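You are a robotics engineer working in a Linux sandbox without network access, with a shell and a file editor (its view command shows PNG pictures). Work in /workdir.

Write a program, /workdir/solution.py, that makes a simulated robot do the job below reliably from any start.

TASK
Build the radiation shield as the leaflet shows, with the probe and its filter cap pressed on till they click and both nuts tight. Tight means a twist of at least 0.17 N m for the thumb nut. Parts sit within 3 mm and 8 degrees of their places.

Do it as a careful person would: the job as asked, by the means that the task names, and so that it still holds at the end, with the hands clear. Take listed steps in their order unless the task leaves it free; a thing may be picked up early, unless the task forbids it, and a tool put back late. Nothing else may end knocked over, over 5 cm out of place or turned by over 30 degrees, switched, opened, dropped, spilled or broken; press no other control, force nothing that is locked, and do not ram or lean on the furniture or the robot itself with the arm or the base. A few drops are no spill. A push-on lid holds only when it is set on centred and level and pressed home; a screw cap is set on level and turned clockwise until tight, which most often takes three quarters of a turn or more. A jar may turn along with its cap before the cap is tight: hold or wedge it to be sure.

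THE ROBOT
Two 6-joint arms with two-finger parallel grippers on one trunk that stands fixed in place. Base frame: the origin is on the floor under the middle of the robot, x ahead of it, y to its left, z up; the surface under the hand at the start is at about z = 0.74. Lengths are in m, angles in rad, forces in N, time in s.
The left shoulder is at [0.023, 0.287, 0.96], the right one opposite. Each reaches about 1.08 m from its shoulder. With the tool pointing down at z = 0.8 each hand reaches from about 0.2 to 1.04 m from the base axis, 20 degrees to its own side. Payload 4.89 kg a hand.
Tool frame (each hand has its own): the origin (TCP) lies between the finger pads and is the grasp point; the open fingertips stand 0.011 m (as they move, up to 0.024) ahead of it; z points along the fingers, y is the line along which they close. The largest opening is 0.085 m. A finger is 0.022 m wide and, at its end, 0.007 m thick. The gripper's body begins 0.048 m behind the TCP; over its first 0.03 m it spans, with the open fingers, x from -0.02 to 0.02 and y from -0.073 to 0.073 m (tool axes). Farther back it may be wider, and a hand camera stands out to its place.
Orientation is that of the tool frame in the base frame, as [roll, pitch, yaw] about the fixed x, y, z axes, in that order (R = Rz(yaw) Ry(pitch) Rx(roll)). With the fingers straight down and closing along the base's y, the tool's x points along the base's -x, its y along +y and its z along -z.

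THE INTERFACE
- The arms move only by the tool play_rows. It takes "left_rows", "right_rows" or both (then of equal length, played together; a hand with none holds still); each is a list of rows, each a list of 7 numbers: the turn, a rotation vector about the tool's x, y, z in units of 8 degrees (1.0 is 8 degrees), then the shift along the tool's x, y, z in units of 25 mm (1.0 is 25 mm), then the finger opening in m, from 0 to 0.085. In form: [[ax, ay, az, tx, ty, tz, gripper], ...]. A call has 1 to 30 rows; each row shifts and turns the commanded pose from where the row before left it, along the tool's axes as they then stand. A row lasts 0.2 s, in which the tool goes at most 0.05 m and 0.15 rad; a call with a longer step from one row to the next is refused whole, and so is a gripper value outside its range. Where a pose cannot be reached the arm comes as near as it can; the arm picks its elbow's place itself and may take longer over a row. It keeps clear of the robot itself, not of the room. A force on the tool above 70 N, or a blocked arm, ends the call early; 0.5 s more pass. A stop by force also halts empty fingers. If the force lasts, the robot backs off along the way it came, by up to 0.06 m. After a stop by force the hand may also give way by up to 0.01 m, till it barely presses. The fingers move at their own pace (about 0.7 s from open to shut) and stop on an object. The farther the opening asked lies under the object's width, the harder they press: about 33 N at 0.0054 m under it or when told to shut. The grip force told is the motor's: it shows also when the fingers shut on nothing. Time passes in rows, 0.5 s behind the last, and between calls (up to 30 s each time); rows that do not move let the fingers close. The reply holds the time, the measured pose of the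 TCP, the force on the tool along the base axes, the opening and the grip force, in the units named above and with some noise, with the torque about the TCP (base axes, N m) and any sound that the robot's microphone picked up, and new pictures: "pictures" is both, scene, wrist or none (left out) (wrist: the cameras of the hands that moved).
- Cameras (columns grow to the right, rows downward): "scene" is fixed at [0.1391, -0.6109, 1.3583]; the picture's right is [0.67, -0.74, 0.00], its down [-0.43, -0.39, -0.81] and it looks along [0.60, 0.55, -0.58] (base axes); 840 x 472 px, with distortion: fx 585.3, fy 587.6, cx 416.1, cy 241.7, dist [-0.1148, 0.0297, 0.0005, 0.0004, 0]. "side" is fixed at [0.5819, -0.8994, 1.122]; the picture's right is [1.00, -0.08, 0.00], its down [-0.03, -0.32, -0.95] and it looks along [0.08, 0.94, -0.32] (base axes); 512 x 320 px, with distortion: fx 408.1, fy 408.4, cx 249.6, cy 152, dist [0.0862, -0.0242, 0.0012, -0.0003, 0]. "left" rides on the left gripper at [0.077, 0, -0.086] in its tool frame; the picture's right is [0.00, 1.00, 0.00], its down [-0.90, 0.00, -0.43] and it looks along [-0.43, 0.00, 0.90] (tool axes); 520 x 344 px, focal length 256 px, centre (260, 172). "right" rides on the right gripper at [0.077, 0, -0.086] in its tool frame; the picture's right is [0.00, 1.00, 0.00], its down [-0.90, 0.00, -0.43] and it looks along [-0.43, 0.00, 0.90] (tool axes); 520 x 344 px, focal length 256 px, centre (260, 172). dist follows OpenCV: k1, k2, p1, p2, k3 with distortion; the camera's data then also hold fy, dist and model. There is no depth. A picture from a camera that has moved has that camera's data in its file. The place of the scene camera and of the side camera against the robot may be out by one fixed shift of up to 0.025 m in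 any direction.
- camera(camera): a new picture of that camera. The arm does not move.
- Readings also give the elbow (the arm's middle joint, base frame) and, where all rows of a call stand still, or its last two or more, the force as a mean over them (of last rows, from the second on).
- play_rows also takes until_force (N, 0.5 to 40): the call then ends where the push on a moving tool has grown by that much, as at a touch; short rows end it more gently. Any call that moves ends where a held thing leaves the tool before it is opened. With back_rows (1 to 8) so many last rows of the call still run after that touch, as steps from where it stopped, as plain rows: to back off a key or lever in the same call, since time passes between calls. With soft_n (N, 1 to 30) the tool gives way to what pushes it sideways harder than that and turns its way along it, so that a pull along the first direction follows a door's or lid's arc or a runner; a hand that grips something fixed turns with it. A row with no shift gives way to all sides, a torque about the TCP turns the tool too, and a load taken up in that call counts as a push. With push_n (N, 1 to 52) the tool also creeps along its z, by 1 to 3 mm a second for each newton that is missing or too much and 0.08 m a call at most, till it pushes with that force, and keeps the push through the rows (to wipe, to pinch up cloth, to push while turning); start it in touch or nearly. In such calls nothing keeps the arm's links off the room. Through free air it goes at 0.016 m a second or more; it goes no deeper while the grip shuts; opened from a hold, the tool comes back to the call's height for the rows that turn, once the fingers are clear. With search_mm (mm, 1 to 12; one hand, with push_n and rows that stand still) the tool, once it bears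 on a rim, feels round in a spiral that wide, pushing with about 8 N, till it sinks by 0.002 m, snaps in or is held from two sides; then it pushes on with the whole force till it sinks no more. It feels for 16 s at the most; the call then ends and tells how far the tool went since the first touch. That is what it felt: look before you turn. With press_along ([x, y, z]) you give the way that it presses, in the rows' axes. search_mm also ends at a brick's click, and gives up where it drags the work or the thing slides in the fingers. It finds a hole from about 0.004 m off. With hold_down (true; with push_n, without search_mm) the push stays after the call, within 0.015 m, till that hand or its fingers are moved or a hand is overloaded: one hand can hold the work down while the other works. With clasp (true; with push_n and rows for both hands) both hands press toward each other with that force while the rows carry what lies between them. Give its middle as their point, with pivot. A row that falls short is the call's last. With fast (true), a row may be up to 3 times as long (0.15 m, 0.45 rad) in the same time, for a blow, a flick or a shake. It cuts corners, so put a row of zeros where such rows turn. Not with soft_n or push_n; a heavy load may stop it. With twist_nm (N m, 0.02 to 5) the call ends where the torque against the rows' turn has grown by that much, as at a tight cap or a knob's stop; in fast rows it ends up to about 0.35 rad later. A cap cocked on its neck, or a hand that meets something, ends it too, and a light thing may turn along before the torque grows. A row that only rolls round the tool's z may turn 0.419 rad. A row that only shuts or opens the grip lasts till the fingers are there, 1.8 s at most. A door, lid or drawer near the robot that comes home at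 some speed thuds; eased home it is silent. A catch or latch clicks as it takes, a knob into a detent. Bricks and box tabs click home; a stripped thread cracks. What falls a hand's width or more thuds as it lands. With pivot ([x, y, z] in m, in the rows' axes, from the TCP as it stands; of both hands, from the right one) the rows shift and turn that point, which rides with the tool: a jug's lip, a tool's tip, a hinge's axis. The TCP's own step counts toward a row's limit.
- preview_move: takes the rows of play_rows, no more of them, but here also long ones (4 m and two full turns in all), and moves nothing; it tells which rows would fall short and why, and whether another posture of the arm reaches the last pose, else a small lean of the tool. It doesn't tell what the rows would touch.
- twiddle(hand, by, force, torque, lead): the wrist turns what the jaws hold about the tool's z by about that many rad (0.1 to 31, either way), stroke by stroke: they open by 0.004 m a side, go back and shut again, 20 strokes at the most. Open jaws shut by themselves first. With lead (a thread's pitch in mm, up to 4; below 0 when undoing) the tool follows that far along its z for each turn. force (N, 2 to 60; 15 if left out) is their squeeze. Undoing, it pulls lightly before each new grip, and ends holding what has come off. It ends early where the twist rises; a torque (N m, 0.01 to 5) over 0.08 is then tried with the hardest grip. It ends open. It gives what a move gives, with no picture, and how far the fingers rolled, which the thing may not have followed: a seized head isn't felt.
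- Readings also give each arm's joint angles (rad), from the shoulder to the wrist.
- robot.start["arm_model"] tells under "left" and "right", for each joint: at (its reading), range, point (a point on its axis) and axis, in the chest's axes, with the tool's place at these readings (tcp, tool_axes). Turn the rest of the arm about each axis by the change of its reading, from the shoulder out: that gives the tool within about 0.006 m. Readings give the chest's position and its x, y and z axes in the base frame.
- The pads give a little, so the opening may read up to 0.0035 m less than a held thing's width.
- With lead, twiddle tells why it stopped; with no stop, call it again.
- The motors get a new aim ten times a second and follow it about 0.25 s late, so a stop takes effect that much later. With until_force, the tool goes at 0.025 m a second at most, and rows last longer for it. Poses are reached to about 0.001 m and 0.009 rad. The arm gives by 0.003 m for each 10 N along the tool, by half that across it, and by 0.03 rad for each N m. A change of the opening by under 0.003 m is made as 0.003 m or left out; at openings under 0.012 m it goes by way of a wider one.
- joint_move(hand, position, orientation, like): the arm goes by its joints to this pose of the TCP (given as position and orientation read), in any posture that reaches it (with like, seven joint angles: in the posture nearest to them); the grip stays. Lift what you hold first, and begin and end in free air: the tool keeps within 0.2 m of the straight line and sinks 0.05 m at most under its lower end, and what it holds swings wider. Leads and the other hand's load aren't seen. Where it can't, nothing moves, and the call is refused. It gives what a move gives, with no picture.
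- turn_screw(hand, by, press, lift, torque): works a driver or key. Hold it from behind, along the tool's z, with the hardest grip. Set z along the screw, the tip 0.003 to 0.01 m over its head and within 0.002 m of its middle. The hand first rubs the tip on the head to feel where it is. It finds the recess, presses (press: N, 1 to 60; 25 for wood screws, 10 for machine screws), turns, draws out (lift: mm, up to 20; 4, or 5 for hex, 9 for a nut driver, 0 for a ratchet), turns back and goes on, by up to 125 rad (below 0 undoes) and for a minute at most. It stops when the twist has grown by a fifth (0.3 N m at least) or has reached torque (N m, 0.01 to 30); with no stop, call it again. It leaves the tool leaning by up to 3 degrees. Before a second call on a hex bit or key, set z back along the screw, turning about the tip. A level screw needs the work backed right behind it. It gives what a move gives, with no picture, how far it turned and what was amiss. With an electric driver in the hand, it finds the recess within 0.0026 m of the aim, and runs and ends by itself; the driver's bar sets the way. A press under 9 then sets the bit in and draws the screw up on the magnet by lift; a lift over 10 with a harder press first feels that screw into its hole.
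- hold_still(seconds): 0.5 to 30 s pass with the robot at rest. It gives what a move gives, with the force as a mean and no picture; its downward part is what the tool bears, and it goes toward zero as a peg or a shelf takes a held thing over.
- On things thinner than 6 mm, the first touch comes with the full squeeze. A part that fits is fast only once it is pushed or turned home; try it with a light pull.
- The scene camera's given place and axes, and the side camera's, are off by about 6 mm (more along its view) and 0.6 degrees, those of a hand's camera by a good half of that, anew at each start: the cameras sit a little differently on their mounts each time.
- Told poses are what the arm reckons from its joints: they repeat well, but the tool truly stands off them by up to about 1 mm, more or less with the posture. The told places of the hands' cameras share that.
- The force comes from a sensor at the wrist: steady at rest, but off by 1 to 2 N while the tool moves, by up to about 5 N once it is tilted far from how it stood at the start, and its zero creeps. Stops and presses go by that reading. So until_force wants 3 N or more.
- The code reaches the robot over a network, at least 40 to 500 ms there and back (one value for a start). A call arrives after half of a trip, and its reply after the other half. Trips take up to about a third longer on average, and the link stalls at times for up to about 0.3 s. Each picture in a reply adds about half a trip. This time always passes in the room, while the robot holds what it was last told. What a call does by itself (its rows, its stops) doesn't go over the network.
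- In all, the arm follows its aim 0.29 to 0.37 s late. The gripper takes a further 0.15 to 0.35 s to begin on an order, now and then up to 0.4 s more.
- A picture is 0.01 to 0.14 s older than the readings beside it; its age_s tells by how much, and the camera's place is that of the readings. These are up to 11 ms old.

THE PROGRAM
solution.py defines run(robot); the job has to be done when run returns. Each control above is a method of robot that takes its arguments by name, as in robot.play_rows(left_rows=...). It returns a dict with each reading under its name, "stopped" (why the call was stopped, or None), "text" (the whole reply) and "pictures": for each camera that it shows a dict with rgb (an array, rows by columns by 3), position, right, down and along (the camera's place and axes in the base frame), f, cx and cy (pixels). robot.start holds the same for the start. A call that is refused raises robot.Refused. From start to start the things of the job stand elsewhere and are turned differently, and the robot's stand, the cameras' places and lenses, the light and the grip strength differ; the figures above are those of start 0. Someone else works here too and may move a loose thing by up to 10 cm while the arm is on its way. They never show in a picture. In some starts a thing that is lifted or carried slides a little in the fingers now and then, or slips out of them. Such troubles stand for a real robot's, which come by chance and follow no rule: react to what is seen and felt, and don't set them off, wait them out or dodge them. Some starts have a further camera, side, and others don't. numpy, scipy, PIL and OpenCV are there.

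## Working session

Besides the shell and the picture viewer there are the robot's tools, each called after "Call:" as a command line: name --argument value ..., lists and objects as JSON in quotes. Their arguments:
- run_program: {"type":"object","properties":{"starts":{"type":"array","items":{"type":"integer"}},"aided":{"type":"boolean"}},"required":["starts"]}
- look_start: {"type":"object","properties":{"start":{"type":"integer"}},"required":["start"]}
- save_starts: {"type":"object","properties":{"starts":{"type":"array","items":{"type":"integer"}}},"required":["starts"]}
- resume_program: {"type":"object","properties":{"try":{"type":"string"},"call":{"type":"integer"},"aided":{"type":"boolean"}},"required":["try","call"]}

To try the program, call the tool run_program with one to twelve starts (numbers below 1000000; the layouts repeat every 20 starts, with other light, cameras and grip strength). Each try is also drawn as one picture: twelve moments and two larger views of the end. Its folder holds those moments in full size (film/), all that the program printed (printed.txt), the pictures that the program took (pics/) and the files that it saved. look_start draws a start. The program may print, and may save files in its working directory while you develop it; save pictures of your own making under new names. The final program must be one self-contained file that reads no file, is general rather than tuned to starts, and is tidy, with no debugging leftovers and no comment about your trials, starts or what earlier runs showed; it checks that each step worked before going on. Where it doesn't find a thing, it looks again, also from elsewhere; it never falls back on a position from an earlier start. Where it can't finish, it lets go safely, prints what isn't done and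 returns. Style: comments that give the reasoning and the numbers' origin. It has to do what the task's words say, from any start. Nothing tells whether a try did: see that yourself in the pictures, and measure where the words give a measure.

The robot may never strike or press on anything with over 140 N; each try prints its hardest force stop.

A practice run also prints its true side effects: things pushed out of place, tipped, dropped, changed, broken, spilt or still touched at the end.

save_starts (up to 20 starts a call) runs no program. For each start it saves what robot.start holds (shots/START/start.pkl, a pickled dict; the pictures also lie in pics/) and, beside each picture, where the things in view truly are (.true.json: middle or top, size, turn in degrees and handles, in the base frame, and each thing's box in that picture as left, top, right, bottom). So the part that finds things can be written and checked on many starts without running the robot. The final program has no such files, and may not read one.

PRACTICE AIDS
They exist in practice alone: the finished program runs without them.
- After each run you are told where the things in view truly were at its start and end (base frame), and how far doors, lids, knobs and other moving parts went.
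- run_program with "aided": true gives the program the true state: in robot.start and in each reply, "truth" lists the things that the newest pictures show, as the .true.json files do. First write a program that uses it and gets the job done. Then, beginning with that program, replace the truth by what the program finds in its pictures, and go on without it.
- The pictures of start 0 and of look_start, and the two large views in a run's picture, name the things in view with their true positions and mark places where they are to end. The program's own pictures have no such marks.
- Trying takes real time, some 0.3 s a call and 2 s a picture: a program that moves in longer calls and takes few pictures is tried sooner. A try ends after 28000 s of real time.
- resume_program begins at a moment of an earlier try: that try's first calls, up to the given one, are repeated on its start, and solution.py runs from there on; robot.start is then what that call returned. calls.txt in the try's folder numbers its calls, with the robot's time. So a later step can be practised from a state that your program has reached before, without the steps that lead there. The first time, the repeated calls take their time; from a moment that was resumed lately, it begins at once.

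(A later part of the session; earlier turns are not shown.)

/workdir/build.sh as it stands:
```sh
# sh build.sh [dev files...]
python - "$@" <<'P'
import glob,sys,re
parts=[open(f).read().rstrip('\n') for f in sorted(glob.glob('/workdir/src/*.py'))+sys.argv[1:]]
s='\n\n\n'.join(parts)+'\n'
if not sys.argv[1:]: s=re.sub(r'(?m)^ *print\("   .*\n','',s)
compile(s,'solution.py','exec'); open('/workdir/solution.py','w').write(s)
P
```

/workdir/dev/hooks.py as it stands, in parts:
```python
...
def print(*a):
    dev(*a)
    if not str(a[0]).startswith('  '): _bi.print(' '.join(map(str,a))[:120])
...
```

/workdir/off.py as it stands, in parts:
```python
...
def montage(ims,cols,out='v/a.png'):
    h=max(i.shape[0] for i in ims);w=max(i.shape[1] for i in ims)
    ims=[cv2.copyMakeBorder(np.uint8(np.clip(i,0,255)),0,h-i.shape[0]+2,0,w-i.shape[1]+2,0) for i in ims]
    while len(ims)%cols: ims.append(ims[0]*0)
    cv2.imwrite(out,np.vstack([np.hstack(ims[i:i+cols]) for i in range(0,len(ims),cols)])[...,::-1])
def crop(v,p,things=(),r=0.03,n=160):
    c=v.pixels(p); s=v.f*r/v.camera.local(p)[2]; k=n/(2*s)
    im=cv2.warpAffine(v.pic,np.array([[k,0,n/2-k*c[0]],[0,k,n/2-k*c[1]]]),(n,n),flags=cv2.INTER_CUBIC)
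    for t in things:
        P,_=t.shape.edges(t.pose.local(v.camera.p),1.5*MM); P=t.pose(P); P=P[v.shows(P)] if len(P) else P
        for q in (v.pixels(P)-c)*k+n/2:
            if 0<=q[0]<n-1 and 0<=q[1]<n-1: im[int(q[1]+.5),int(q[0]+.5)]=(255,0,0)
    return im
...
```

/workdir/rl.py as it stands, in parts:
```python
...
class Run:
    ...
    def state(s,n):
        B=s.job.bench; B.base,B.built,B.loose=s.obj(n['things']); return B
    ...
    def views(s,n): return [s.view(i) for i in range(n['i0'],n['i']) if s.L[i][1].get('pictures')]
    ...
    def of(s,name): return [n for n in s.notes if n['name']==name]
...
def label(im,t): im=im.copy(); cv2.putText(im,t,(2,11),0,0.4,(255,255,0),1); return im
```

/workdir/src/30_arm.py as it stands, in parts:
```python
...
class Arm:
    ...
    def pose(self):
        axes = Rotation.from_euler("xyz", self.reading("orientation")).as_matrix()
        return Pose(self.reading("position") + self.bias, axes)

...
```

Call:
run_program --starts '[715,700,701,702,703,706,710,711,712,716,718,719]'

```text
start 715: the program ran to its end; ended at 1623 s after 396 calls; force stops 0; side effects: none; picture: runs/026_start715/film.png
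truly, at the start (base frame, m): rod spacer middle [0.589, -0.131, 0.747], turned 155.0 degrees; rod spacer middle [0.251, -0.297, 0.747], turned -17.0 degrees; louvre plate middle [0.342, 0.307, 0.757], turned -173.0 degrees; rod spacer middle [0.374, -0.275, 0.757], turned -92.0 degrees; rod spacer middle [0.407, -0.247, 0.757], turned -171.0 degrees; louvre plate middle [0.303, 0.075, 0.757], turned 113.0 degrees; rod spacer middle [0.291, -0.392, 0.747], turned 48.0 degrees; rod spacer middle [0.37, -0.301, 0.757], turned 176.0 degrees; louvre plate middle [0.563, 0.291, 0.757], turned -93.0 degrees; rod spacer middle [0.369, -0.248, 0.757], turned 89.0 degrees; rod spacer middle [0.379, -0.185, 0.757], turned -93.0 degrees; louvre plate middle [0.495, 0.135, 0.757], turned -90.0 degrees; rod spacer middle [0.296, -0.226, 0.757], turned -50.0 degrees; rod spacer middle [0.59, -0.349, 0.747], turned -1.0 degrees; shield roof middle [0.495, -0.17, 0.763], turned -90.0 degrees; air probe middle [0.618, -0.248, 0.748], turned -173.0 degrees
truly, at the end (base frame, m): rod spacer middle [0.451, -0.042, 0.784], turned -147.0 degrees; rod spacer middle [0.451, 0.023, 0.801], turned 46.0 degrees; louvre plate middle [0.45, -0.009, 0.804], turned 90.0 degrees; rod spacer middle [0.45, -0.042, 0.835], turned -91.0 degrees; rod spacer middle [0.45, -0.042, 0.818], turned -127.0 degrees; louvre plate middle [0.451, -0.009, 0.821], turned 90.0 degrees; rod spacer middle [0.451, -0.042, 0.801], turned 49.0 degrees; rod spacer middle [0.45, 0.023, 0.835], turned -152.0 degrees; louvre plate middle [0.45, -0.009, 0.787], turned -90.0 degrees; rod spacer middle [0.45, 0.023, 0.818], turned -167.0 degrees; rod spacer middle [0.451, -0.042, 0.767], turned -59.0 degrees; louvre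 plate middle [0.451, -0.008, 0.77], turned -90.0 degrees; rod spacer middle [0.451, 0.023, 0.767], turned -18.0 degrees; shield roof middle [0.451, -0.01, 0.844], turned -90.0 degrees; air probe middle [0.45, -0.009, 0.787], turned -165.0 degrees; filter cap middle [0.45, -0.009, 0.81], turned 92.0 degrees
The shield is built.
end sim 1623 real 3323 cpu 138

start 700: the program ran to its end; ended at 1762 s after 413 calls; force stops 0; side effects: none; picture: runs/026_start700/film.png
truly, at the start (base frame, m): rod spacer middle [0.641, -0.172, 0.757], turned -157.0 degrees; rod spacer middle [0.885, -0.066, 0.757], turned -34.0 degrees; louvre plate middle [0.673, 0.363, 0.755], turned -129.0 degrees; rod spacer middle [0.69, -0.274, 0.757], turned 9.0 degrees; rod spacer middle [0.643, -0.314, 0.757], turned 75.0 degrees; louvre plate middle [0.644, -0.012, 0.757], turned -30.0 degrees; rod spacer middle [0.757, -0.212, 0.757], turned 105.0 degrees; rod spacer middle [0.722, -0.272, 0.757], turned -170.0 degrees; louvre plate middle [0.884, 0.276, 0.757], turned -11.0 degrees; rod spacer middle [0.641, -0.281, 0.757], turned -15.0 degrees; rod spacer middle [0.704, -0.307, 0.757], turned 41.0 degrees; louvre plate middle [0.845, 0.135, 0.757], turned -90.0 degrees; rod spacer middle [0.625, -0.383, 0.747], turned 43.0 degrees; rod spacer middle [0.809, -0.4, 0.747], turned -19.0 degrees; shield roof middle [0.845, -0.17, 0.763], turned -90.0 degrees; air probe middle [0.715, -0.191, 0.758], turned 94.0 degrees
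truly, at the end (base frame, m): rod spacer middle [0.8, -0.042, 0.784], turned -139.0 degrees; rod spacer middle [0.8, -0.043, 0.767], turned 158.0 degrees; louvre plate middle [0.801, -0.009, 0.821], turned 90.0 degrees; rod spacer middle [0.801, 0.023, 0.835], turned 23.0 degrees; rod spacer middle [0.8, -0.042, 0.818], turned 110.0 degrees; louvre plate middle [0.8, -0.009, 0.804], turned 90.0 degrees; rod spacer middle [0.801, 0.023, 0.767], turned 141.0 degrees; rod spacer middle [0.8, -0.042, 0.835], turned -155.0 degrees; louvre plate middle [0.8, -0.01, 0.787], turned -90.0 degrees; rod spacer middle [0.801, 0.023, 0.818], turned 3.0 degrees; rod spacer middle [0.8, 0.023, 0.801], turned 99.0 degrees; louvre plate middle [0.801, -0.009, 0.77], turned -90.0 degrees; rod spacer middle [0.8, -0.042, 0.801], turned 73.0 degrees; rod spacer middle [0.8, 0.024, 0.784], turned 75.0 degrees; shield roof middle [0.801, -0.01, 0.844], turned -90.0 degrees; air probe middle [0.8, -0.01, 0.786], turned -106.0 degrees
The shield is built.
end sim 1762 real 3882 cpu 135

start 701: the program ran to its end; ended at 1891 s after 435 calls; force stops 0; side effects: none; picture: runs/026_start701/film.png
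truly, at the start (base frame, m): rod spacer middle [0.351, -0.394, 0.747], turned -135.0 degrees; rod spacer middle [0.364, -0.126, 0.757], turned -49.0 degrees; louvre plate middle [0.411, 0.29, 0.757], turned -167.0 degrees; rod spacer middle [0.479, -0.323, 0.757], turned -55.0 degrees; rod spacer middle [0.51, -0.234, 0.757], turned 70.0 degrees; louvre plate middle [0.399, -0.007, 0.757], turned 141.0 degrees; rod spacer middle [0.51, -0.291, 0.757], turned -52.0 degrees; rod spacer middle [0.372, -0.272, 0.757], turned -34.0 degrees; louvre plate middle [0.595, 0.23, 0.757], turned -90.0 degrees; rod spacer middle [0.392, -0.235, 0.757], turned -53.0 degrees; rod spacer middle [0.443, -0.308, 0.757], turned -32.0 degrees; louvre plate middle [0.595, 0.085, 0.757], turned -90.0 degrees; rod spacer middle [0.578, -0.314, 0.757], turned 3.0 degrees; rod spacer middle [0.484, -0.444, 0.747], turned 88.0 degrees; shield roof middle [0.595, -0.22, 0.763], turned -90.0 degrees; air probe middle [0.399, -0.45, 0.748], turned 99.0 degrees
truly, at the end (base frame, m): rod spacer middle [0.55, -0.026, 0.801], turned -74.0 degrees; rod spacer middle [0.55, -0.092, 0.767], turned -94.0 degrees; louvre plate middle [0.549, -0.059, 0.804], turned 90.0 degrees; rod spacer middle [0.549, -0.027, 0.818], turned -5.0 degrees; rod spacer middle [0.549, -0.092, 0.835], turned 86.0 degrees; louvre plate middle [0.55, -0.059, 0.821], turned 90.0 degrees; rod spacer middle [0.551, -0.026, 0.767], turned 15.0 degrees; rod spacer middle [0.55, -0.026, 0.784], turned 57.0 degrees; louvre plate middle [0.551, -0.059, 0.787], turned -90.0 degrees; rod spacer middle [0.55, -0.092, 0.784], turned -21.0 degrees; rod spacer middle [0.549, -0.092, 0.818], turned 12.0 degrees; louvre plate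 middle [0.55, -0.059, 0.77], turned -90.0 degrees; rod spacer middle [0.55, -0.027, 0.835], turned 32.0 degrees; rod spacer middle [0.549, -0.092, 0.801], turned 119.0 degrees; shield roof middle [0.55, -0.06, 0.844], turned -90.0 degrees; air probe middle [0.55, -0.059, 0.786], turned -106.0 degrees
Trouble with the left spacer under louvre plate 2: the spacer has moved.
The shield is built.
end sim 1890 real 3740 cpu 148

start 702: the program ran to its end; ended at 1877 s after 458 calls; force stops 0; side effects: none; picture: runs/026_start702/film.png
truly, at the start (base frame, m): rod spacer middle [0.718, -0.001, 0.757], turned -135.0 degrees; rod spacer middle [0.442, -0.093, 0.757], turned -18.0 degrees; louvre plate middle [0.488, 0.261, 0.757], turned 14.0 degrees; rod spacer middle [0.426, -0.453, 0.747], turned 99.0 degrees; rod spacer middle [0.556, -0.236, 0.757], turned -90.0 degrees; louvre plate middle [0.476, 0.101, 0.757], turned 2.0 degrees; rod spacer middle [0.566, -0.341, 0.757], turned 41.0 degrees; rod spacer middle [0.443, -0.353, 0.757], turned -76.0 degrees; louvre plate middle [0.645, 0.23, 0.757], turned -90.0 degrees; rod spacer middle [0.422, -0.384, 0.757], turned 7.0 degrees; rod spacer middle [0.495, -0.321, 0.757], turned 149.0 degrees; louvre plate middle [0.645, 0.085, 0.757], turned -90.0 degrees; rod spacer middle [0.444, -0.314, 0.757], turned 75.0 degrees; rod spacer middle [0.671, -0.414, 0.757], turned -106.0 degrees; shield roof middle [0.645, -0.22, 0.763], turned -90.0 degrees; air probe middle [0.556, -0.31, 0.758], turned -25.0 degrees
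truly, at the end (base frame, m): rod spacer middle [0.599, -0.093, 0.784], turned -130.0 degrees; rod spacer middle [0.6, -0.093, 0.767], turned 8.0 degrees; louvre plate middle [0.599, -0.06, 0.787], turned -90.0 degrees; rod spacer middle [0.6, -0.093, 0.818], turned 144.0 degrees; rod spacer middle [0.6, -0.093, 0.801], turned -45.0 degrees; louvre plate middle [0.6, -0.06, 0.821], turned -91.0 degrees; rod spacer middle [0.6, -0.028, 0.835], turned 73.0 degrees; rod spacer middle [0.6, -0.092, 0.835], turned 180.0 degrees; louvre plate middle [0.599, -0.059, 0.77], turned -89.0 degrees; rod spacer middle [0.6, -0.028, 0.818], turned 26.0 degrees; rod spacer middle [0.599, -0.027, 0.784], turned -175.0 degrees; louvre plate middle [0.6, -0.06, 0.804], turned -90.0 degrees; rod spacer middle [0.6, -0.027, 0.801], turned 125.0 degrees; rod spacer middle [0.6, -0.028, 0.767], turned -39.0 degrees; shield roof middle [0.6, -0.061, 0.844], turned -90.0 degrees; air probe middle [0.6, -0.06, 0.786], turned -180.0 degrees
Trouble with the probe: the held thing left the tool.
Trouble with the right spacer under the roof: the held thing left the tool.
The shield is built.
end sim 1877 real 3983 cpu 151

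start 703: the program ran to its end; ended at 2047 s after 466 calls; force stops 0; side effects: none; picture: runs/026_start703/film.png
truly, at the start (base frame, m): rod spacer middle [0.364, -0.339, 0.757], turned 118.0 degrees; rod spacer middle [0.386, -0.162, 0.757], turned 124.0 degrees; louvre plate middle [0.414, 0.36, 0.756], turned 125.0 degrees; rod spacer middle [0.37, -0.266, 0.757], turned -169.0 degrees; rod spacer middle [0.366, -0.38, 0.747], turned -11.0 degrees; louvre plate middle [0.38, 0.085, 0.757], turned 132.0 degrees; rod spacer middle [0.51, -0.294, 0.757], turned -46.0 degrees; rod spacer middle [0.45, -0.232, 0.757], turned 57.0 degrees; louvre plate middle [0.644, 0.29, 0.757], turned -35.0 degrees; rod spacer middle [0.391, -0.238, 0.757], turned -84.0 degrees; rod spacer middle [0.52, -0.238, 0.757], turned 162.0 degrees; louvre plate middle [0.595, 0.135, 0.757], turned -90.0 degrees; rod spacer middle [0.377, -0.408, 0.747], turned 17.0 degrees; rod spacer middle [0.561, -0.409, 0.747], turned -43.0 degrees; shield roof middle [0.611, -0.15, 0.763], turned 101.0 degrees; air probe middle [0.583, -0.256, 0.758], turned 37.0 degrees
truly, at the end (base frame, m): rod spacer middle [0.55, -0.042, 0.801], turned -179.0 degrees; rod spacer middle [0.551, 0.024, 0.767], turned 148.0 degrees; louvre plate middle [0.55, -0.009, 0.821], turned 90.0 degrees; rod spacer middle [0.55, -0.042, 0.818], turned -127.0 degrees; louvre plate middle [0.55, -0.01, 0.787], turned 90.0 degrees; rod spacer middle [0.55, -0.042, 0.784], turned 2.0 degrees; rod spacer middle [0.55, -0.042, 0.767], turned 101.0 degrees; louvre plate middle [0.55, -0.01, 0.804], turned -90.0 degrees; rod spacer middle [0.55, 0.024, 0.801], turned -44.0 degrees; rod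 spacer middle [0.55, 0.024, 0.784], turned -148.0 degrees; louvre plate middle [0.551, -0.008, 0.77], turned -90.0 degrees; rod spacer middle [0.55, -0.042, 0.835], turned 61.0 degrees; rod spacer middle [0.55, 0.023, 0.835], turned -15.0 degrees; shield roof middle [0.55, -0.01, 0.844], turned 90.0 degrees; air probe middle [0.55, -0.009, 0.786], turned -105.0 degrees; filter cap middle [0.55, -0.009, 0.81], turned 88.0 degrees
Trouble with the right spacer under louvre plate 3: the held thing left the tool.
Trouble with the left spacer under louvre plate 4: the held thing left the tool.
The shield is built.
end sim 2047 real 4041 cpu 165

start 706: the program ran to its end; ended at 1653 s after 418 calls; force stops 0; side effects: none; picture: runs/026_start706/film.png
truly, at the start (base frame, m): rod spacer middle [0.701, 0.016, 0.757], turned -173.0 degrees; rod spacer middle [0.403, -0.089, 0.747], turned -45.0 degrees; louvre plate middle [0.476, 0.354, 0.756], turned -66.0 degrees; rod spacer middle [0.727, -0.247, 0.757], turned 52.0 degrees; rod spacer middle [0.514, -0.19, 0.757], turned -123.0 degrees; louvre plate middle [0.442, 0.132, 0.757], turned 162.0 degrees; rod spacer middle [0.484, -0.324, 0.757], turned -178.0 degrees; rod spacer middle [0.439, -0.32, 0.757], turned -141.0 degrees; louvre plate middle [0.652, 0.287, 0.757], turned -73.0 degrees; rod spacer middle [0.435, -0.247, 0.757], turned 173.0 degrees; rod spacer middle [0.506, -0.285, 0.757], turned -47.0 degrees; louvre plate middle [0.645, 0.135, 0.757], turned -90.0 degrees; rod spacer middle [0.561, -0.225, 0.757], turned -27.0 degrees; rod spacer middle [0.761, -0.362, 0.747], turned -110.0 degrees; shield roof middle [0.645, -0.17, 0.763], turned -90.0 degrees; air probe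 middle [0.682, -0.273, 0.758], turned 135.0 degrees
truly, at the end (base frame, m): rod spacer middle [0.601, 0.024, 0.767], turned -167.0 degrees; rod spacer middle [0.599, -0.043, 0.835], turned -43.0 degrees; louvre plate middle [0.6, -0.01, 0.821], turned -90.0 degrees; rod spacer middle [0.6, 0.023, 0.818], turned 92.0 degrees; rod spacer middle [0.6, -0.042, 0.767], turned -80.0 degrees; louvre plate middle [0.601, -0.009, 0.787], turned 89.0 degrees; rod spacer middle [0.599, -0.043, 0.818], turned -135.0 degrees; rod spacer middle [0.6, -0.042, 0.801], turned -93.0 degrees; louvre plate middle [0.601, -0.009, 0.804], turned -91.0 degrees; rod spacer middle [0.601, 0.024, 0.784], turned -128.0 degrees; rod spacer middle [0.6, 0.023, 0.801], turned -2.0 degrees; louvre plate middle [0.601, -0.01, 0.77], turned -91.0 degrees; rod spacer middle [0.6, -0.042, 0.784], turned 14.0 degrees; rod spacer middle [0.6, 0.023, 0.835], turned -81.0 degrees; shield roof middle [0.6, -0.01, 0.844], turned -91.0 degrees; air probe middle [0.6, -0.01, 0.786], turned 179.0 degrees
Trouble with louvre plate 2: the held thing left the tool.
The shield is built.
end sim 1652 real 3426 cpu 150

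start 710: the program ran to its end; ended at 1620 s after 392 calls; force stops 0; side effects: none; picture: runs/026_start710/film.png
truly, at the start (base frame, m): rod spacer middle [0.769, -0.166, 0.757], turned -144.0 degrees; rod spacer middle [0.673, -0.158, 0.757], turned 126.0 degrees; louvre plate middle [0.688, 0.337, 0.757], turned 89.0 degrees; rod spacer middle [0.628, -0.354, 0.757], turned 176.0 degrees; rod spacer middle [0.766, -0.26, 0.757], turned -25.0 degrees; louvre plate middle [0.651, 0.072, 0.757], turned -168.0 degrees; rod spacer middle [0.885, -0.275, 0.757], turned 55.0 degrees; rod spacer middle [0.717, -0.314, 0.757], turned 5.0 degrees; louvre plate middle [0.917, 0.284, 0.757], turned 105.0 degrees; rod spacer middle [0.667, -0.193, 0.757], turned 107.0 degrees; rod spacer middle [0.655, -0.413, 0.747], turned -159.0 degrees; louvre plate middle [0.845, 0.135, 0.757], turned -90.0 degrees; rod spacer middle [0.625, -0.295, 0.757], turned -67.0 degrees; rod spacer middle [0.923, -0.308, 0.757], turned -163.0 degrees; shield roof middle [0.885, -0.146, 0.763], turned 5.0 degrees; air probe middle [0.732, -0.241, 0.758], turned 78.0 degrees
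truly, at the end (base frame, m): rod spacer middle [0.799, -0.042, 0.767], turned -114.0 degrees; rod spacer middle [0.8, 0.023, 0.818], turned 155.0 degrees; louvre plate middle [0.8, -0.009, 0.804], turned 91.0 degrees; rod spacer middle [0.799, 0.023, 0.767], turned -124.0 degrees; rod spacer middle [0.799, 0.023, 0.835], turned -10.0 degrees; louvre plate middle [0.799, -0.009, 0.787], turned 90.0 degrees; rod spacer middle [0.799, -0.042, 0.784], turned 93.0 degrees; rod spacer middle [0.8, -0.043, 0.835], turned 20.0 degrees; louvre plate middle [0.8, -0.01, 0.821], turned 90.0 degrees; rod spacer middle [0.8, -0.042, 0.818], turned 122.0 degrees; rod spacer middle [0.8, 0.023, 0.801], turned -98.0 degrees; louvre plate middle [0.799, -0.01, 0.77], turned -90.0 degrees; rod spacer middle [0.799, 0.023, 0.784], turned -15.0 degrees; rod spacer middle [0.8, -0.043, 0.801], turned -118.0 degrees; shield roof middle [0.799, -0.011, 0.844], turned 90.0 degrees; air probe middle [0.8, -0.01, 0.787], turned -89.0 degrees
The shield is built.
end sim 1620 real 3511 cpu 126

start 711: the program ran to its end; ended at 1735 s after 439 calls; force stops 0; side effects: none; picture: runs/026_start711/film.png
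truly, at the start (base frame, m): rod spacer middle [0.808, -0.058, 0.757], turned 99.0 degrees; rod spacer middle [0.576, -0.038, 0.757], turned -149.0 degrees; louvre plate middle [0.562, 0.328, 0.757], turned -6.0 degrees; rod spacer middle [0.529, -0.309, 0.757], turned 11.0 degrees; rod spacer middle [0.636, -0.228, 0.757], turned 119.0 degrees; louvre plate middle [0.537, 0.108, 0.757], turned -35.0 degrees; rod spacer middle [0.564, -0.21, 0.757], turned 12.0 degrees; rod spacer middle [0.842, -0.186, 0.746], turned -93.0 degrees; louvre plate middle [0.745, 0.28, 0.757], turned -90.0 degrees; rod spacer middle [0.526, -0.218, 0.757], turned -127.0 degrees; rod spacer middle [0.622, -0.194, 0.757], turned 18.0 degrees; louvre plate middle [0.691, 0.151, 0.757], turned -180.0 degrees; rod spacer middle [0.654, -0.185, 0.757], turned 108.0 degrees; rod spacer middle [0.861, -0.286, 0.747], turned -118.0 degrees; shield roof middle [0.745, -0.17, 0.763], turned -90.0 degrees; air probe middle [0.525, -0.343, 0.758], turned -20.0 degrees
truly, at the end (base frame, m): rod spacer middle [0.699, 0.023, 0.767], turned 153.0 degrees; rod spacer middle [0.7, -0.042, 0.767], turned -137.0 degrees; louvre plate middle [0.7, -0.01, 0.821], turned -90.0 degrees; louvre plate middle [0.7, -0.009, 0.787], turned -90.0 degrees; rod spacer middle [0.699, 0.023, 0.835], turned 76.0 degrees; louvre plate middle [0.7, -0.009, 0.804], turned -90.0 degrees; louvre plate middle [0.699, -0.01, 0.77], turned 90.0 degrees; rod spacer middle [0.699, -0.043, 0.835], turned 123.0 degrees; rod spacer middle [0.7, 0.024, 0.784], turned -64.0 degrees; shield roof middle [0.7, -0.01, 0.844], turned -90.0 degrees; air probe middle [0.699, -0.01, 0.786], turned -74.0 degrees; filter cap middle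 [0.699, -0.01, 0.81], turned 167.0 degrees; thumb nut middle [0.699, 0.023, 0.855], turned -149.0 degrees; thumb nut middle [0.699, -0.043, 0.855], turned 64.0 degrees; wire brush middle [0.35, -0.68, 0.87], turned 180.0 degrees; base plate middle [0.35, -0.85, 0.856], turned -180.0 degrees
Trouble with the left spacer under louvre plate 2: the grip missed the spacer.
The shield is built.
end sim 1735 real 3673 cpu 153

start 712: the program ran to its end; ended at 1717 s after 430 calls; force stops 0; side effects: none; picture: runs/026_start712/film.png
truly, at the start (base frame, m): rod spacer middle [0.501, -0.054, 0.747], turned -158.0 degrees; rod spacer middle [0.823, -0.154, 0.757], turned -7.0 degrees; louvre plate middle [0.609, 0.355, 0.756], turned 9.0 degrees; rod spacer middle [0.517, -0.355, 0.757], turned -139.0 degrees; rod spacer middle [0.68, -0.25, 0.757], turned -147.0 degrees; louvre plate middle [0.595, 0.135, 0.757], turned -90.0 degrees; rod spacer middle [0.633, -0.223, 0.757], turned -21.0 degrees; rod spacer middle [0.639, -0.178, 0.757], turned 27.0 degrees; louvre plate middle [0.745, 0.28, 0.757], turned -90.0 degrees; rod spacer middle [0.573, -0.199, 0.757], turned -76.0 degrees; rod spacer middle [0.597, -0.241, 0.757], turned -18.0 degrees; louvre plate middle [0.745, 0.135, 0.757], turned -90.0 degrees; rod spacer middle [0.541, -0.213, 0.757], turned -96.0 degrees; rod spacer middle [0.688, -0.329, 0.757], turned -134.0 degrees; shield roof middle [0.745, -0.17, 0.763], turned -90.0 degrees; air probe middle [0.714, -0.253, 0.758], turned 79.0 degrees
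truly, at the end (base frame, m): rod spacer middle [0.7, -0.043, 0.818], turned -128.0 degrees; rod spacer middle [0.7, 0.023, 0.835], turned 8.0 degrees; louvre plate middle [0.7, -0.01, 0.821], turned -90.0 degrees; rod spacer middle [0.7, -0.042, 0.784], turned -91.0 degrees; rod spacer middle [0.699, -0.043, 0.767], turned -94.0 degrees; louvre plate middle [0.7, -0.01, 0.787], turned -90.0 degrees; rod spacer middle [0.699, -0.042, 0.801], turned 24.0 degrees; rod spacer middle [0.7, 0.024, 0.784], turned 45.0 degrees; louvre plate middle [0.7, -0.01, 0.77], turned -90.0 degrees; rod spacer middle [0.7, 0.023, 0.818], turned -46.0 degrees; rod spacer middle [0.7, 0.023, 0.801], turned 29.0 degrees; louvre plate middle [0.7, -0.009, 0.804], turned -91.0 degrees; rod spacer middle [0.7, -0.042, 0.835], turned -81.0 degrees; rod spacer middle [0.699, 0.023, 0.767], turned -102.0 degrees; shield roof middle [0.7, -0.011, 0.844], turned -90.0 degrees; air probe middle [0.7, -0.01, 0.786], turned -105.0 degrees
The shield is built.
end sim 1717 real 3584 cpu 151

start 716: the program ran to its end; ended at 1738 s after 408 calls; force stops 0; side effects: none; picture: runs/026_start716/film.png
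truly, at the start (base frame, m): rod spacer middle [0.603, -0.082, 0.757], turned -170.0 degrees; rod spacer middle [0.324, 0.148, 0.757], turned -161.0 degrees; louvre plate middle [0.384, 0.313, 0.757], turned -59.0 degrees; rod spacer middle [0.332, -0.351, 0.757], turned 72.0 degrees; rod spacer middle [0.62, -0.251, 0.757], turned -98.0 degrees; louvre plate middle [0.345, 0.04, 0.757], turned -20.0 degrees; rod spacer middle [0.343, -0.283, 0.757], turned -2.0 degrees; rod spacer middle [0.392, -0.306, 0.757], turned 111.0 degrees; louvre plate middle [0.576, 0.287, 0.757], turned -111.0 degrees; rod spacer middle [0.395, -0.223, 0.757], turned 178.0 degrees; rod spacer middle [0.59, -0.186, 0.757], turned -114.0 degrees; louvre plate middle [0.545, 0.135, 0.757], turned -90.0 degrees; rod spacer middle [0.359, -0.221, 0.757], turned 52.0 degrees; rod spacer middle [0.56, -0.322, 0.757], turned 179.0 degrees; shield roof middle [0.509, -0.154, 0.763], turned 176.0 degrees; air probe middle [0.52, -0.258, 0.758], turned 105.0 degrees
truly, at the end (base frame, m): rod spacer middle [0.5, -0.042, 0.784], turned -128.0 degrees; rod spacer middle [0.501, -0.043, 0.767], turned 171.0 degrees; louvre plate middle [0.501, -0.009, 0.804], turned -90.0 degrees; rod spacer middle [0.501, 0.023, 0.801], turned -52.0 degrees; louvre plate middle [0.5, -0.009, 0.787], turned -90.0 degrees; rod spacer middle [0.501, 0.024, 0.784], turned 50.0 degrees; rod spacer middle [0.5, 0.024, 0.767], turned 150.0 degrees; louvre plate middle [0.5, -0.009, 0.821], turned -90.0 degrees; rod spacer middle [0.5, -0.042, 0.835], turned -167.0 degrees; rod spacer middle [0.5, 0.023, 0.818], turned -83.0 degrees; louvre plate middle [0.5, -0.009, 0.77], turned -90.0 degrees; rod spacer middle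 [0.5, 0.023, 0.835], turned 71.0 degrees; rod spacer middle [0.5, -0.042, 0.818], turned -135.0 degrees; shield roof middle [0.501, -0.01, 0.844], turned -90.0 degrees; air probe middle [0.5, -0.009, 0.786], turned -104.0 degrees; filter cap middle [0.5, -0.009, 0.81], turned 88.0 degrees
The shield is built.
end sim 1738 real 3726 cpu 136

start 718: the program ran to its end; ended at 1740 s after 407 calls; force stops 0; side effects: none; picture: runs/026_start718/film.png
truly, at the start (base frame, m): rod spacer middle [0.364, -0.086, 0.757], turned -103.0 degrees; rod spacer middle [0.397, -0.117, 0.757], turned 71.0 degrees; louvre plate middle [0.483, 0.243, 0.757], turned -161.0 degrees; rod spacer middle [0.698, -0.235, 0.746], turned -94.0 degrees; rod spacer middle [0.394, -0.326, 0.757], turned -175.0 degrees; louvre plate middle [0.396, 0.025, 0.757], turned 46.0 degrees; rod spacer middle [0.37, -0.456, 0.747], turned 114.0 degrees; rod spacer middle [0.374, -0.226, 0.757], turned -58.0 degrees; louvre plate middle [0.683, 0.239, 0.757], turned 172.0 degrees; rod spacer middle [0.516, -0.298, 0.757], turned 121.0 degrees; rod spacer middle [0.625, -0.312, 0.757], turned 69.0 degrees; louvre plate middle [0.639, 0.091, 0.757], turned -115.0 degrees; rod spacer middle [0.432, -0.236, 0.757], turned -56.0 degrees; rod spacer middle [0.655, -0.437, 0.746], turned 2.0 degrees; shield roof middle [0.595, -0.22, 0.763], turned -90.0 degrees; air probe middle [0.438, -0.33, 0.758], turned 46.0 degrees
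truly, at the end (base frame, m): rod spacer middle [0.551, -0.027, 0.801], turned -90.0 degrees; rod spacer middle [0.55, -0.093, 0.801], turned 86.0 degrees; louvre plate middle [0.55, -0.059, 0.77], turned 89.0 degrees; rod spacer middle [0.549, -0.093, 0.835], turned -78.0 degrees; rod spacer middle [0.549, -0.093, 0.767], turned -149.0 degrees; louvre plate middle [0.55, -0.06, 0.787], turned -91.0 degrees; rod spacer middle [0.549, -0.093, 0.818], turned 153.0 degrees; rod spacer middle [0.55, -0.093, 0.784], turned -34.0 degrees; louvre plate middle [0.55, -0.06, 0.821], turned 89.0 degrees; rod spacer middle [0.55, -0.028, 0.818], turned 166.0 degrees; rod spacer middle [0.55, -0.028, 0.767], turned 115.0 degrees; louvre plate middle [0.55, -0.059, 0.804], turned -91.0 degrees; rod spacer middle [0.55, -0.027, 0.784], turned 4.0 degrees; rod spacer middle [0.551, -0.028, 0.835], turned 74.0 degrees; shield roof middle [0.55, -0.061, 0.844], turned -91.0 degrees; air probe middle [0.55, -0.06, 0.786], turned 92.0 degrees
The shield is built.
end sim 1740 real 3771 cpu 141

start 719: the program ran to its end; ended at 1882 s after 445 calls; force stops 0; side effects: none; picture: runs/026_start719/film.png
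truly, at the start (base frame, m): rod spacer middle [0.532, -0.134, 0.757], turned -150.0 degrees; rod spacer middle [0.486, 0.055, 0.746], turned -4.0 degrees; louvre plate middle [0.579, 0.345, 0.757], turned -179.0 degrees; rod spacer middle [0.725, -0.298, 0.757], turned -2.0 degrees; rod spacer middle [0.827, -0.235, 0.757], turned 28.0 degrees; louvre plate middle [0.595, 0.135, 0.757], turned -90.0 degrees; rod spacer middle [0.516, -0.305, 0.757], turned -36.0 degrees; rod spacer middle [0.561, -0.211, 0.757], turned -25.0 degrees; louvre plate middle [0.758, 0.274, 0.757], turned 171.0 degrees; rod spacer middle [0.559, -0.394, 0.747], turned -4.0 degrees; rod spacer middle [0.658, -0.248, 0.757], turned 60.0 degrees; louvre plate middle [0.79, 0.133, 0.757], turned 91.0 degrees; rod spacer middle [0.595, -0.181, 0.757], turned 44.0 degrees; rod spacer middle [0.815, -0.396, 0.747], turned -172.0 degrees; shield roof middle [0.745, -0.17, 0.763], turned -90.0 degrees; air probe middle [0.825, -0.263, 0.758], turned 86.0 degrees
truly, at the end (base frame, m): rod spacer middle [0.701, -0.042, 0.767], turned -128.0 degrees; rod spacer middle [0.701, 0.023, 0.835], turned -120.0 degrees; louvre plate middle [0.701, -0.009, 0.804], turned 90.0 degrees; rod spacer middle [0.7, -0.042, 0.835], turned 27.0 degrees; rod spacer middle [0.701, -0.042, 0.784], turned 77.0 degrees; louvre plate middle [0.7, -0.008, 0.787], turned -90.0 degrees; rod spacer middle [0.701, 0.024, 0.767], turned -7.0 degrees; rod spacer middle [0.701, 0.024, 0.784], turned -6.0 degrees; louvre plate middle [0.701, -0.008, 0.77], turned 89.0 degrees; rod spacer middle [0.7, -0.042, 0.818], turned 26.0 degrees; rod spacer middle [0.7, 0.023, 0.801], turned 104.0 degrees; louvre plate middle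 [0.701, -0.01, 0.821], turned 90.0 degrees; rod spacer middle [0.7, -0.042, 0.801], turned 74.0 degrees; shield roof middle [0.701, -0.01, 0.844], turned -91.0 degrees; air probe middle [0.7, -0.009, 0.786], turned -105.0 degrees; filter cap middle [0.701, -0.009, 0.811], turned -162.0 degrees
Trouble with the right thumb nut: the held thing left the tool.
The shield is built.
end sim 1882 real 3933 cpu 135
```

```bash
cd /workdir; for f in runs/026*/dev.txt; do echo $f snap $(grep -c "heard: snap" $f) press $(grep -c "  press" $f) try1 $(grep -c "try 1" $f) try2 $(grep -c "try 2" $f) reach $(grep -c -E "leant|out of reach" $f) torque $(grep -c "rose to the torque" $f) other $(grep heard $f | grep -v snap | sed 's/.*heard//' | tr '\n' ' ') $(grep "built thumb" $f | awk -F'[][]' '{print "["$2"]"}' | sed -n '2p;4p'); done; grep -h " tw " runs/026*/dev.txt | grep -v "tw None" | sed 's/^ *[0-9]* *tw //' | cut -c1-100 | sort | awk '{$NF="";print}' | cut -c1-55 | uniq -c; cat src/10_basics.py | head -50
python3 - <<'E'
import cv2,glob,numpy as np
print(sorted(glob.glob('runs/026_start715/film/*'))[-4:])
E
```

```text
runs/026_start700/dev.txt snap 2 press 3 try1 0 try2 0 reach 0 torque 2 other [-0.4 0.2 -0.4] [ 0.2 1.2 -0.4]
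runs/026_start701/dev.txt snap 2 press 3 try1 1 try2 0 reach 0 torque 2 other [-0.6 0. -0.1] [-0.2 0.7 0.2]
runs/026_start702/dev.txt snap 2 press 3 try1 1 try2 0 reach 0 torque 2 other [-0.8 0. -0.5] [-0.8 0.5 -0.8]
runs/026_start703/dev.txt snap 2 press 2 try1 0 try2 0 reach 0 torque 2 other [-0.2 0.1 -0.1] [-0.2 1.2 -0.4]
runs/026_start706/dev.txt snap 2 press 4 try1 0 try2 0 reach 0 torque 2 other [-0.6 -0.1 -0.4] [ 0. 0.7 -0.5]
runs/026_start710/dev.txt snap 2 press 3 try1 0 try2 0 reach 0 torque 2 other [ 0. 0.1 -0.5] [-0.4 0.8 -0.1]
runs/026_start711/dev.txt snap 2 press 3 try1 1 try2 0 reach 0 torque 2 other [-0.4 0.2 -0.3] [ 0.2 1.2 -0.3]
runs/026_start712/dev.txt snap 2 press 4 try1 1 try2 1 reach 0 torque 2 other [-0.6 0.2 -1.3] [-0.1 0.9 -1.6]
runs/026_start715/dev.txt snap 2 press 4 try1 0 try2 0 reach 0 torque 2 other [-0.7 0.1 -0.4] [-0.5 1.4 -0.4]
runs/026_start716/dev.txt snap 2 press 3 try1 0 try2 0 reach 0 torque 2 other [ 0.2 -0.2 0.1] [-0.5 1. 0.3]
runs/026_start718/dev.txt snap 2 press 3 try1 0 try2 0 reach 0 torque 2 other [ 0.1 -0.1 -0.3] [-0.1 0.3 -0. ]
runs/026_start719/dev.txt snap 2 press 3 try1 0 try2 0 reach 0 torque 2 other [-0.4 -0.1 -0.2] [-0. 1.6 -0.2]
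      1 the twist at the wrist rose to the torque asked for 2.0
      1 the twist at the wrist rose to the torque asked for 2.3
      2 the twist at the wrist rose to the torque asked for 2.4
      3 the twist at the wrist rose to the torque asked for 2.5
      7 the twist at the wrist rose to the torque asked for 2.8
      3 the twist at the wrist rose to the torque asked for 2.9
      4 the twist at the wrist rose to the torque asked for 3.2
      3 the twist at the wrist rose to the torque asked for 3.3
"""Builds the radiation shield as its leaflet shows.

The probe is pressed into the base's socket and the filter cap onto the probe, each till it clicks.
Four times two spacers and a louvre plate go down the rods, then two spacers and the roof, and the
two thumb nuts are run down tight.

Only the hand cameras are used: the rods leave the parts 0.6 mm of play, and a hand camera can be
calibrated well enough for that by looking at the base from many sides. Things are found by fitting
their known outlines to the pictures. Grips and ways are planned over a height map of the bench.
Each part is looked at before it is taken, in the hand, and in its place; after any trouble the
bench is surveyed anew and the step is tried again.
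"""

import collections
import functools
import itertools
import re

import cv2
import numpy as np
from scipy.spatial.transform import Rotation

MM = 0.001
DEG = np.pi / 180
AHEAD, LEFT, UP = np.eye(3)


# ---------------------------------------------------------------------------------------------
# Geometry
# ---------------------------------------------------------------------------------------------

def dot(a, b):
    return np.einsum("...i,...i", a, b)


def norm(v):
    return np.sqrt(dot(v, v))


def unit(v):
    v = np.asarray(v, float)
    return v / np.maximum(norm(v), 1e-12)[..., None]


def cross(a, b):
    return np.array([a[1] * b[2] - a[2] * b[1], a[2] * b[0] - a[0] * b[2],
                     a[0] * b[1] - a[1] * b[0]])


def turn(vector):
['runs/026_start715/film/08_961s.png', 'runs/026_start715/film/09_1132s.png', 'runs/026_start715/film/10_1408s.png', 'runs/026_start715/film/11_1623s.png']
```

```bash
cd /workdir && cat > ends.py <<'E'
exec(open('rl.py').read())
ims=[]
for d in sorted(glob.glob('runs/%s*'%sys.argv[1])):
    R=Run(d[5:].replace('_start','_')); n=R.of('is_home')[-1]; B=R.state(n)
    v=R.views(n)[-1]; ims.append(label(crop(v,B.base.pose((0,0,.06)),[],0.085,290),d[-3:])); del R
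montage(ims,4)
E
python3 ends.py 026
```

```text
(no output)
```

View /workdir/v/a.png

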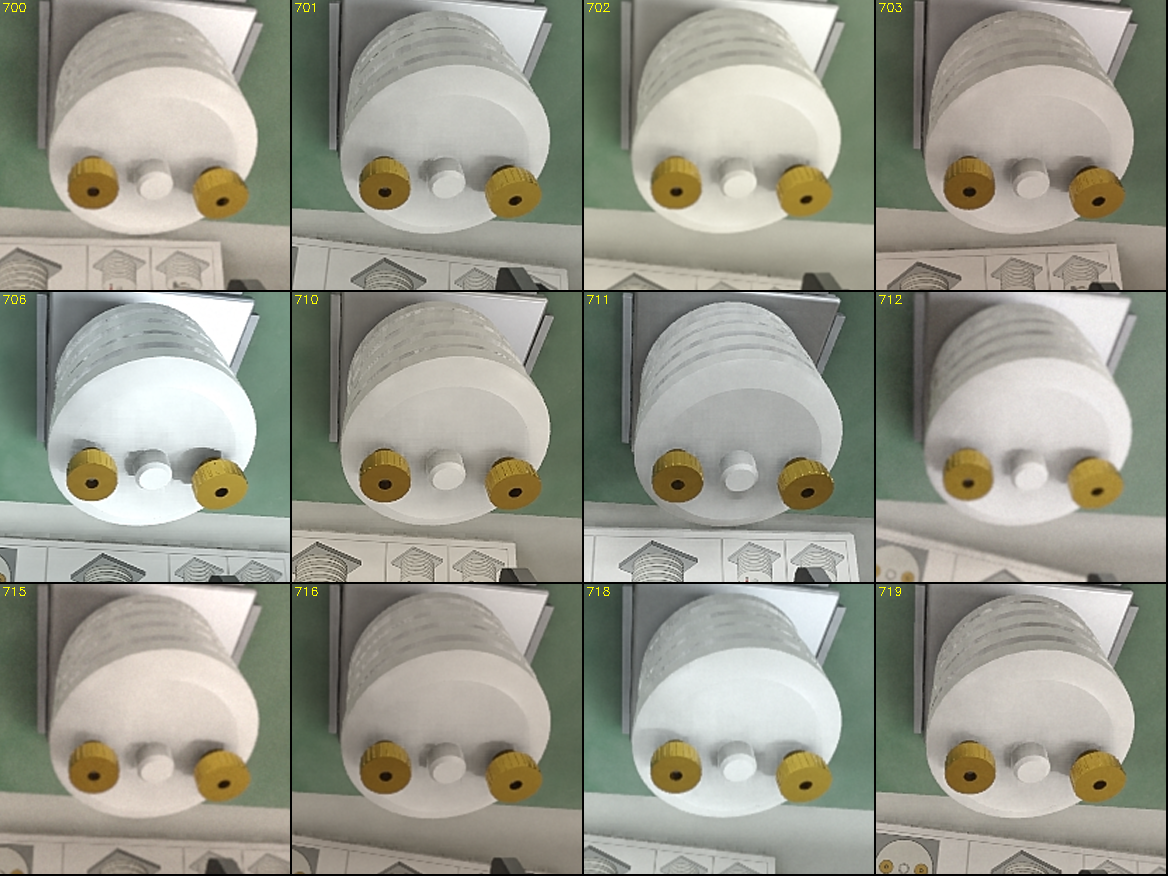

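```bash
cd /workdir && cp -r src src_026 && sh build.sh && awk 'length>100' solution.py; python3 -c "import solution" && wc -l solution.py && grep -n -i -E "print\(|open\(|pickle|truth|trial|earlier|debug|\bstarts?\b.*#|#.*\bstarts?\b|#.*\bruns?\b" solution.py; cp solution.py solution_027.py; cat src/50_bench.py | grep -n -E '#|"""' | cut -c1-130
```

```text
1819 solution.py
179:        # A flank's contour runs where the sight grazes it.
298:    # Link lengths, from robot.start["arm_model"].
912:        # The two ends of a lying thing look much alike, so both ways round get a fair trial.
1807:                print(f"Trouble with {name}: {trouble}.")
1819:    print(f"Not done: {', '.join(undone)}." if undone else "The shield is built.")
1:# ---------------------------------------------------------------------------------------------
2:# Finding the things on the bench
3:# ---------------------------------------------------------------------------------------------
5:# The table's height is given; the mat and the base plate on it are 10 mm thick each.
7:BASE_HALF = 72 * MM                       # the base plate with the rails round it
9:# The angles between its axis and the vertical at which each small thing can come to rest.
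15:    """The shape at rest on the level of the point, with its middle over it."""
23:    """The highest cells of an image that lie some cells apart, the highest first."""
37:    """How much the pictures show this thing here, by edges and colour. A true one has over 0.35."""
44:    """A quick measure like the last, which forgives 1.5 mm, for the thing at many shifts."""
62:    """The length of edge that a guess explains, less what it claims in vain or of the bare mat."""
70:    """Spins a plate or the roof till its rod holes lie on the two darkest spots at their radius."""
81:    """Fits the guesses, then the best of them as a plate and as the roof, either way up."""
87:    # Turned over about this point, the skirt stays where it is.
91:    # The skirt has several edges close together, and a fit may have locked on the wrong one.
96:    """Points in space from the features that pairs of pictures share."""
114:    """What is known of the bench. Maps of it are seen from above, in cells of 1 mm."""
121:        self.fixed = np.full(self.CELLS, TABLE, np.float32)    # heights of all that stays put
122:        self.open = np.ones(self.CELLS, bool)                  # where loose things can lie
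131:        """Whether the thing would be one more of its kind than the kit has."""
142:        """The map of how far each cell lies from the origin in that direction."""
152:        """The means of these layers of the pictures, cast on a level plane.
155:        """
170:        """Rough places of the plates and the roof: rings of edges that all face one centre."""
172:        light[light < 3] = np.nan                              # no picture shows these cells
184:        """Finds the mat's outline, and gives the map of where it is bare."""
194:        """The base hides the widest patch of the mat, and its socket is the dark spot in that."""
205:        """Maps the heights of the mat, the base plate, the leaflet and any bulky clutter."""
208:        # A wide warm patch beside or behind the mat is no part of the kit, but a rag or the like.
212:        # The table ends 35 mm before the mat and 170 mm beside it.
215:        # The leaflet leans behind the mat: it is the plane through most of the raised features.
234:        """Each way that the shape may rest near the point, at its best place, with a score."""
251:        """The thing on these heights that best fits the pictures at the point, and its score."""
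266:        # The two ends of a lying thing look much alike, so both ways round get a fair trial.
270:        # It may also lean on the mat's edge or on a neighbour, but that has to show clearly.
277:        """The small thing that the pictures show at the point, if they show any."""
282:        if score < 0.45 and SPACER not in shapes:              # it may have fallen onto another
288:        # The base's shadows and rails look much like spacers.
293:        """The plate or roof at a rough place, either way up, if the pictures bear it out."""
299:            # After a fall it may lie on the bare table, lean on something, or stand on its knob.
310:        """The map of the fixtures with these things on it."""
318:        """Whether each point lies within 4 mm of a small thing that is known, seen from above."""
325:        """Lists anew the loose things within the radius of the centre, the plainest first."""
336:        # 2 mm over the mat cuts through every small thing, on the mat or on the table beside it.
```

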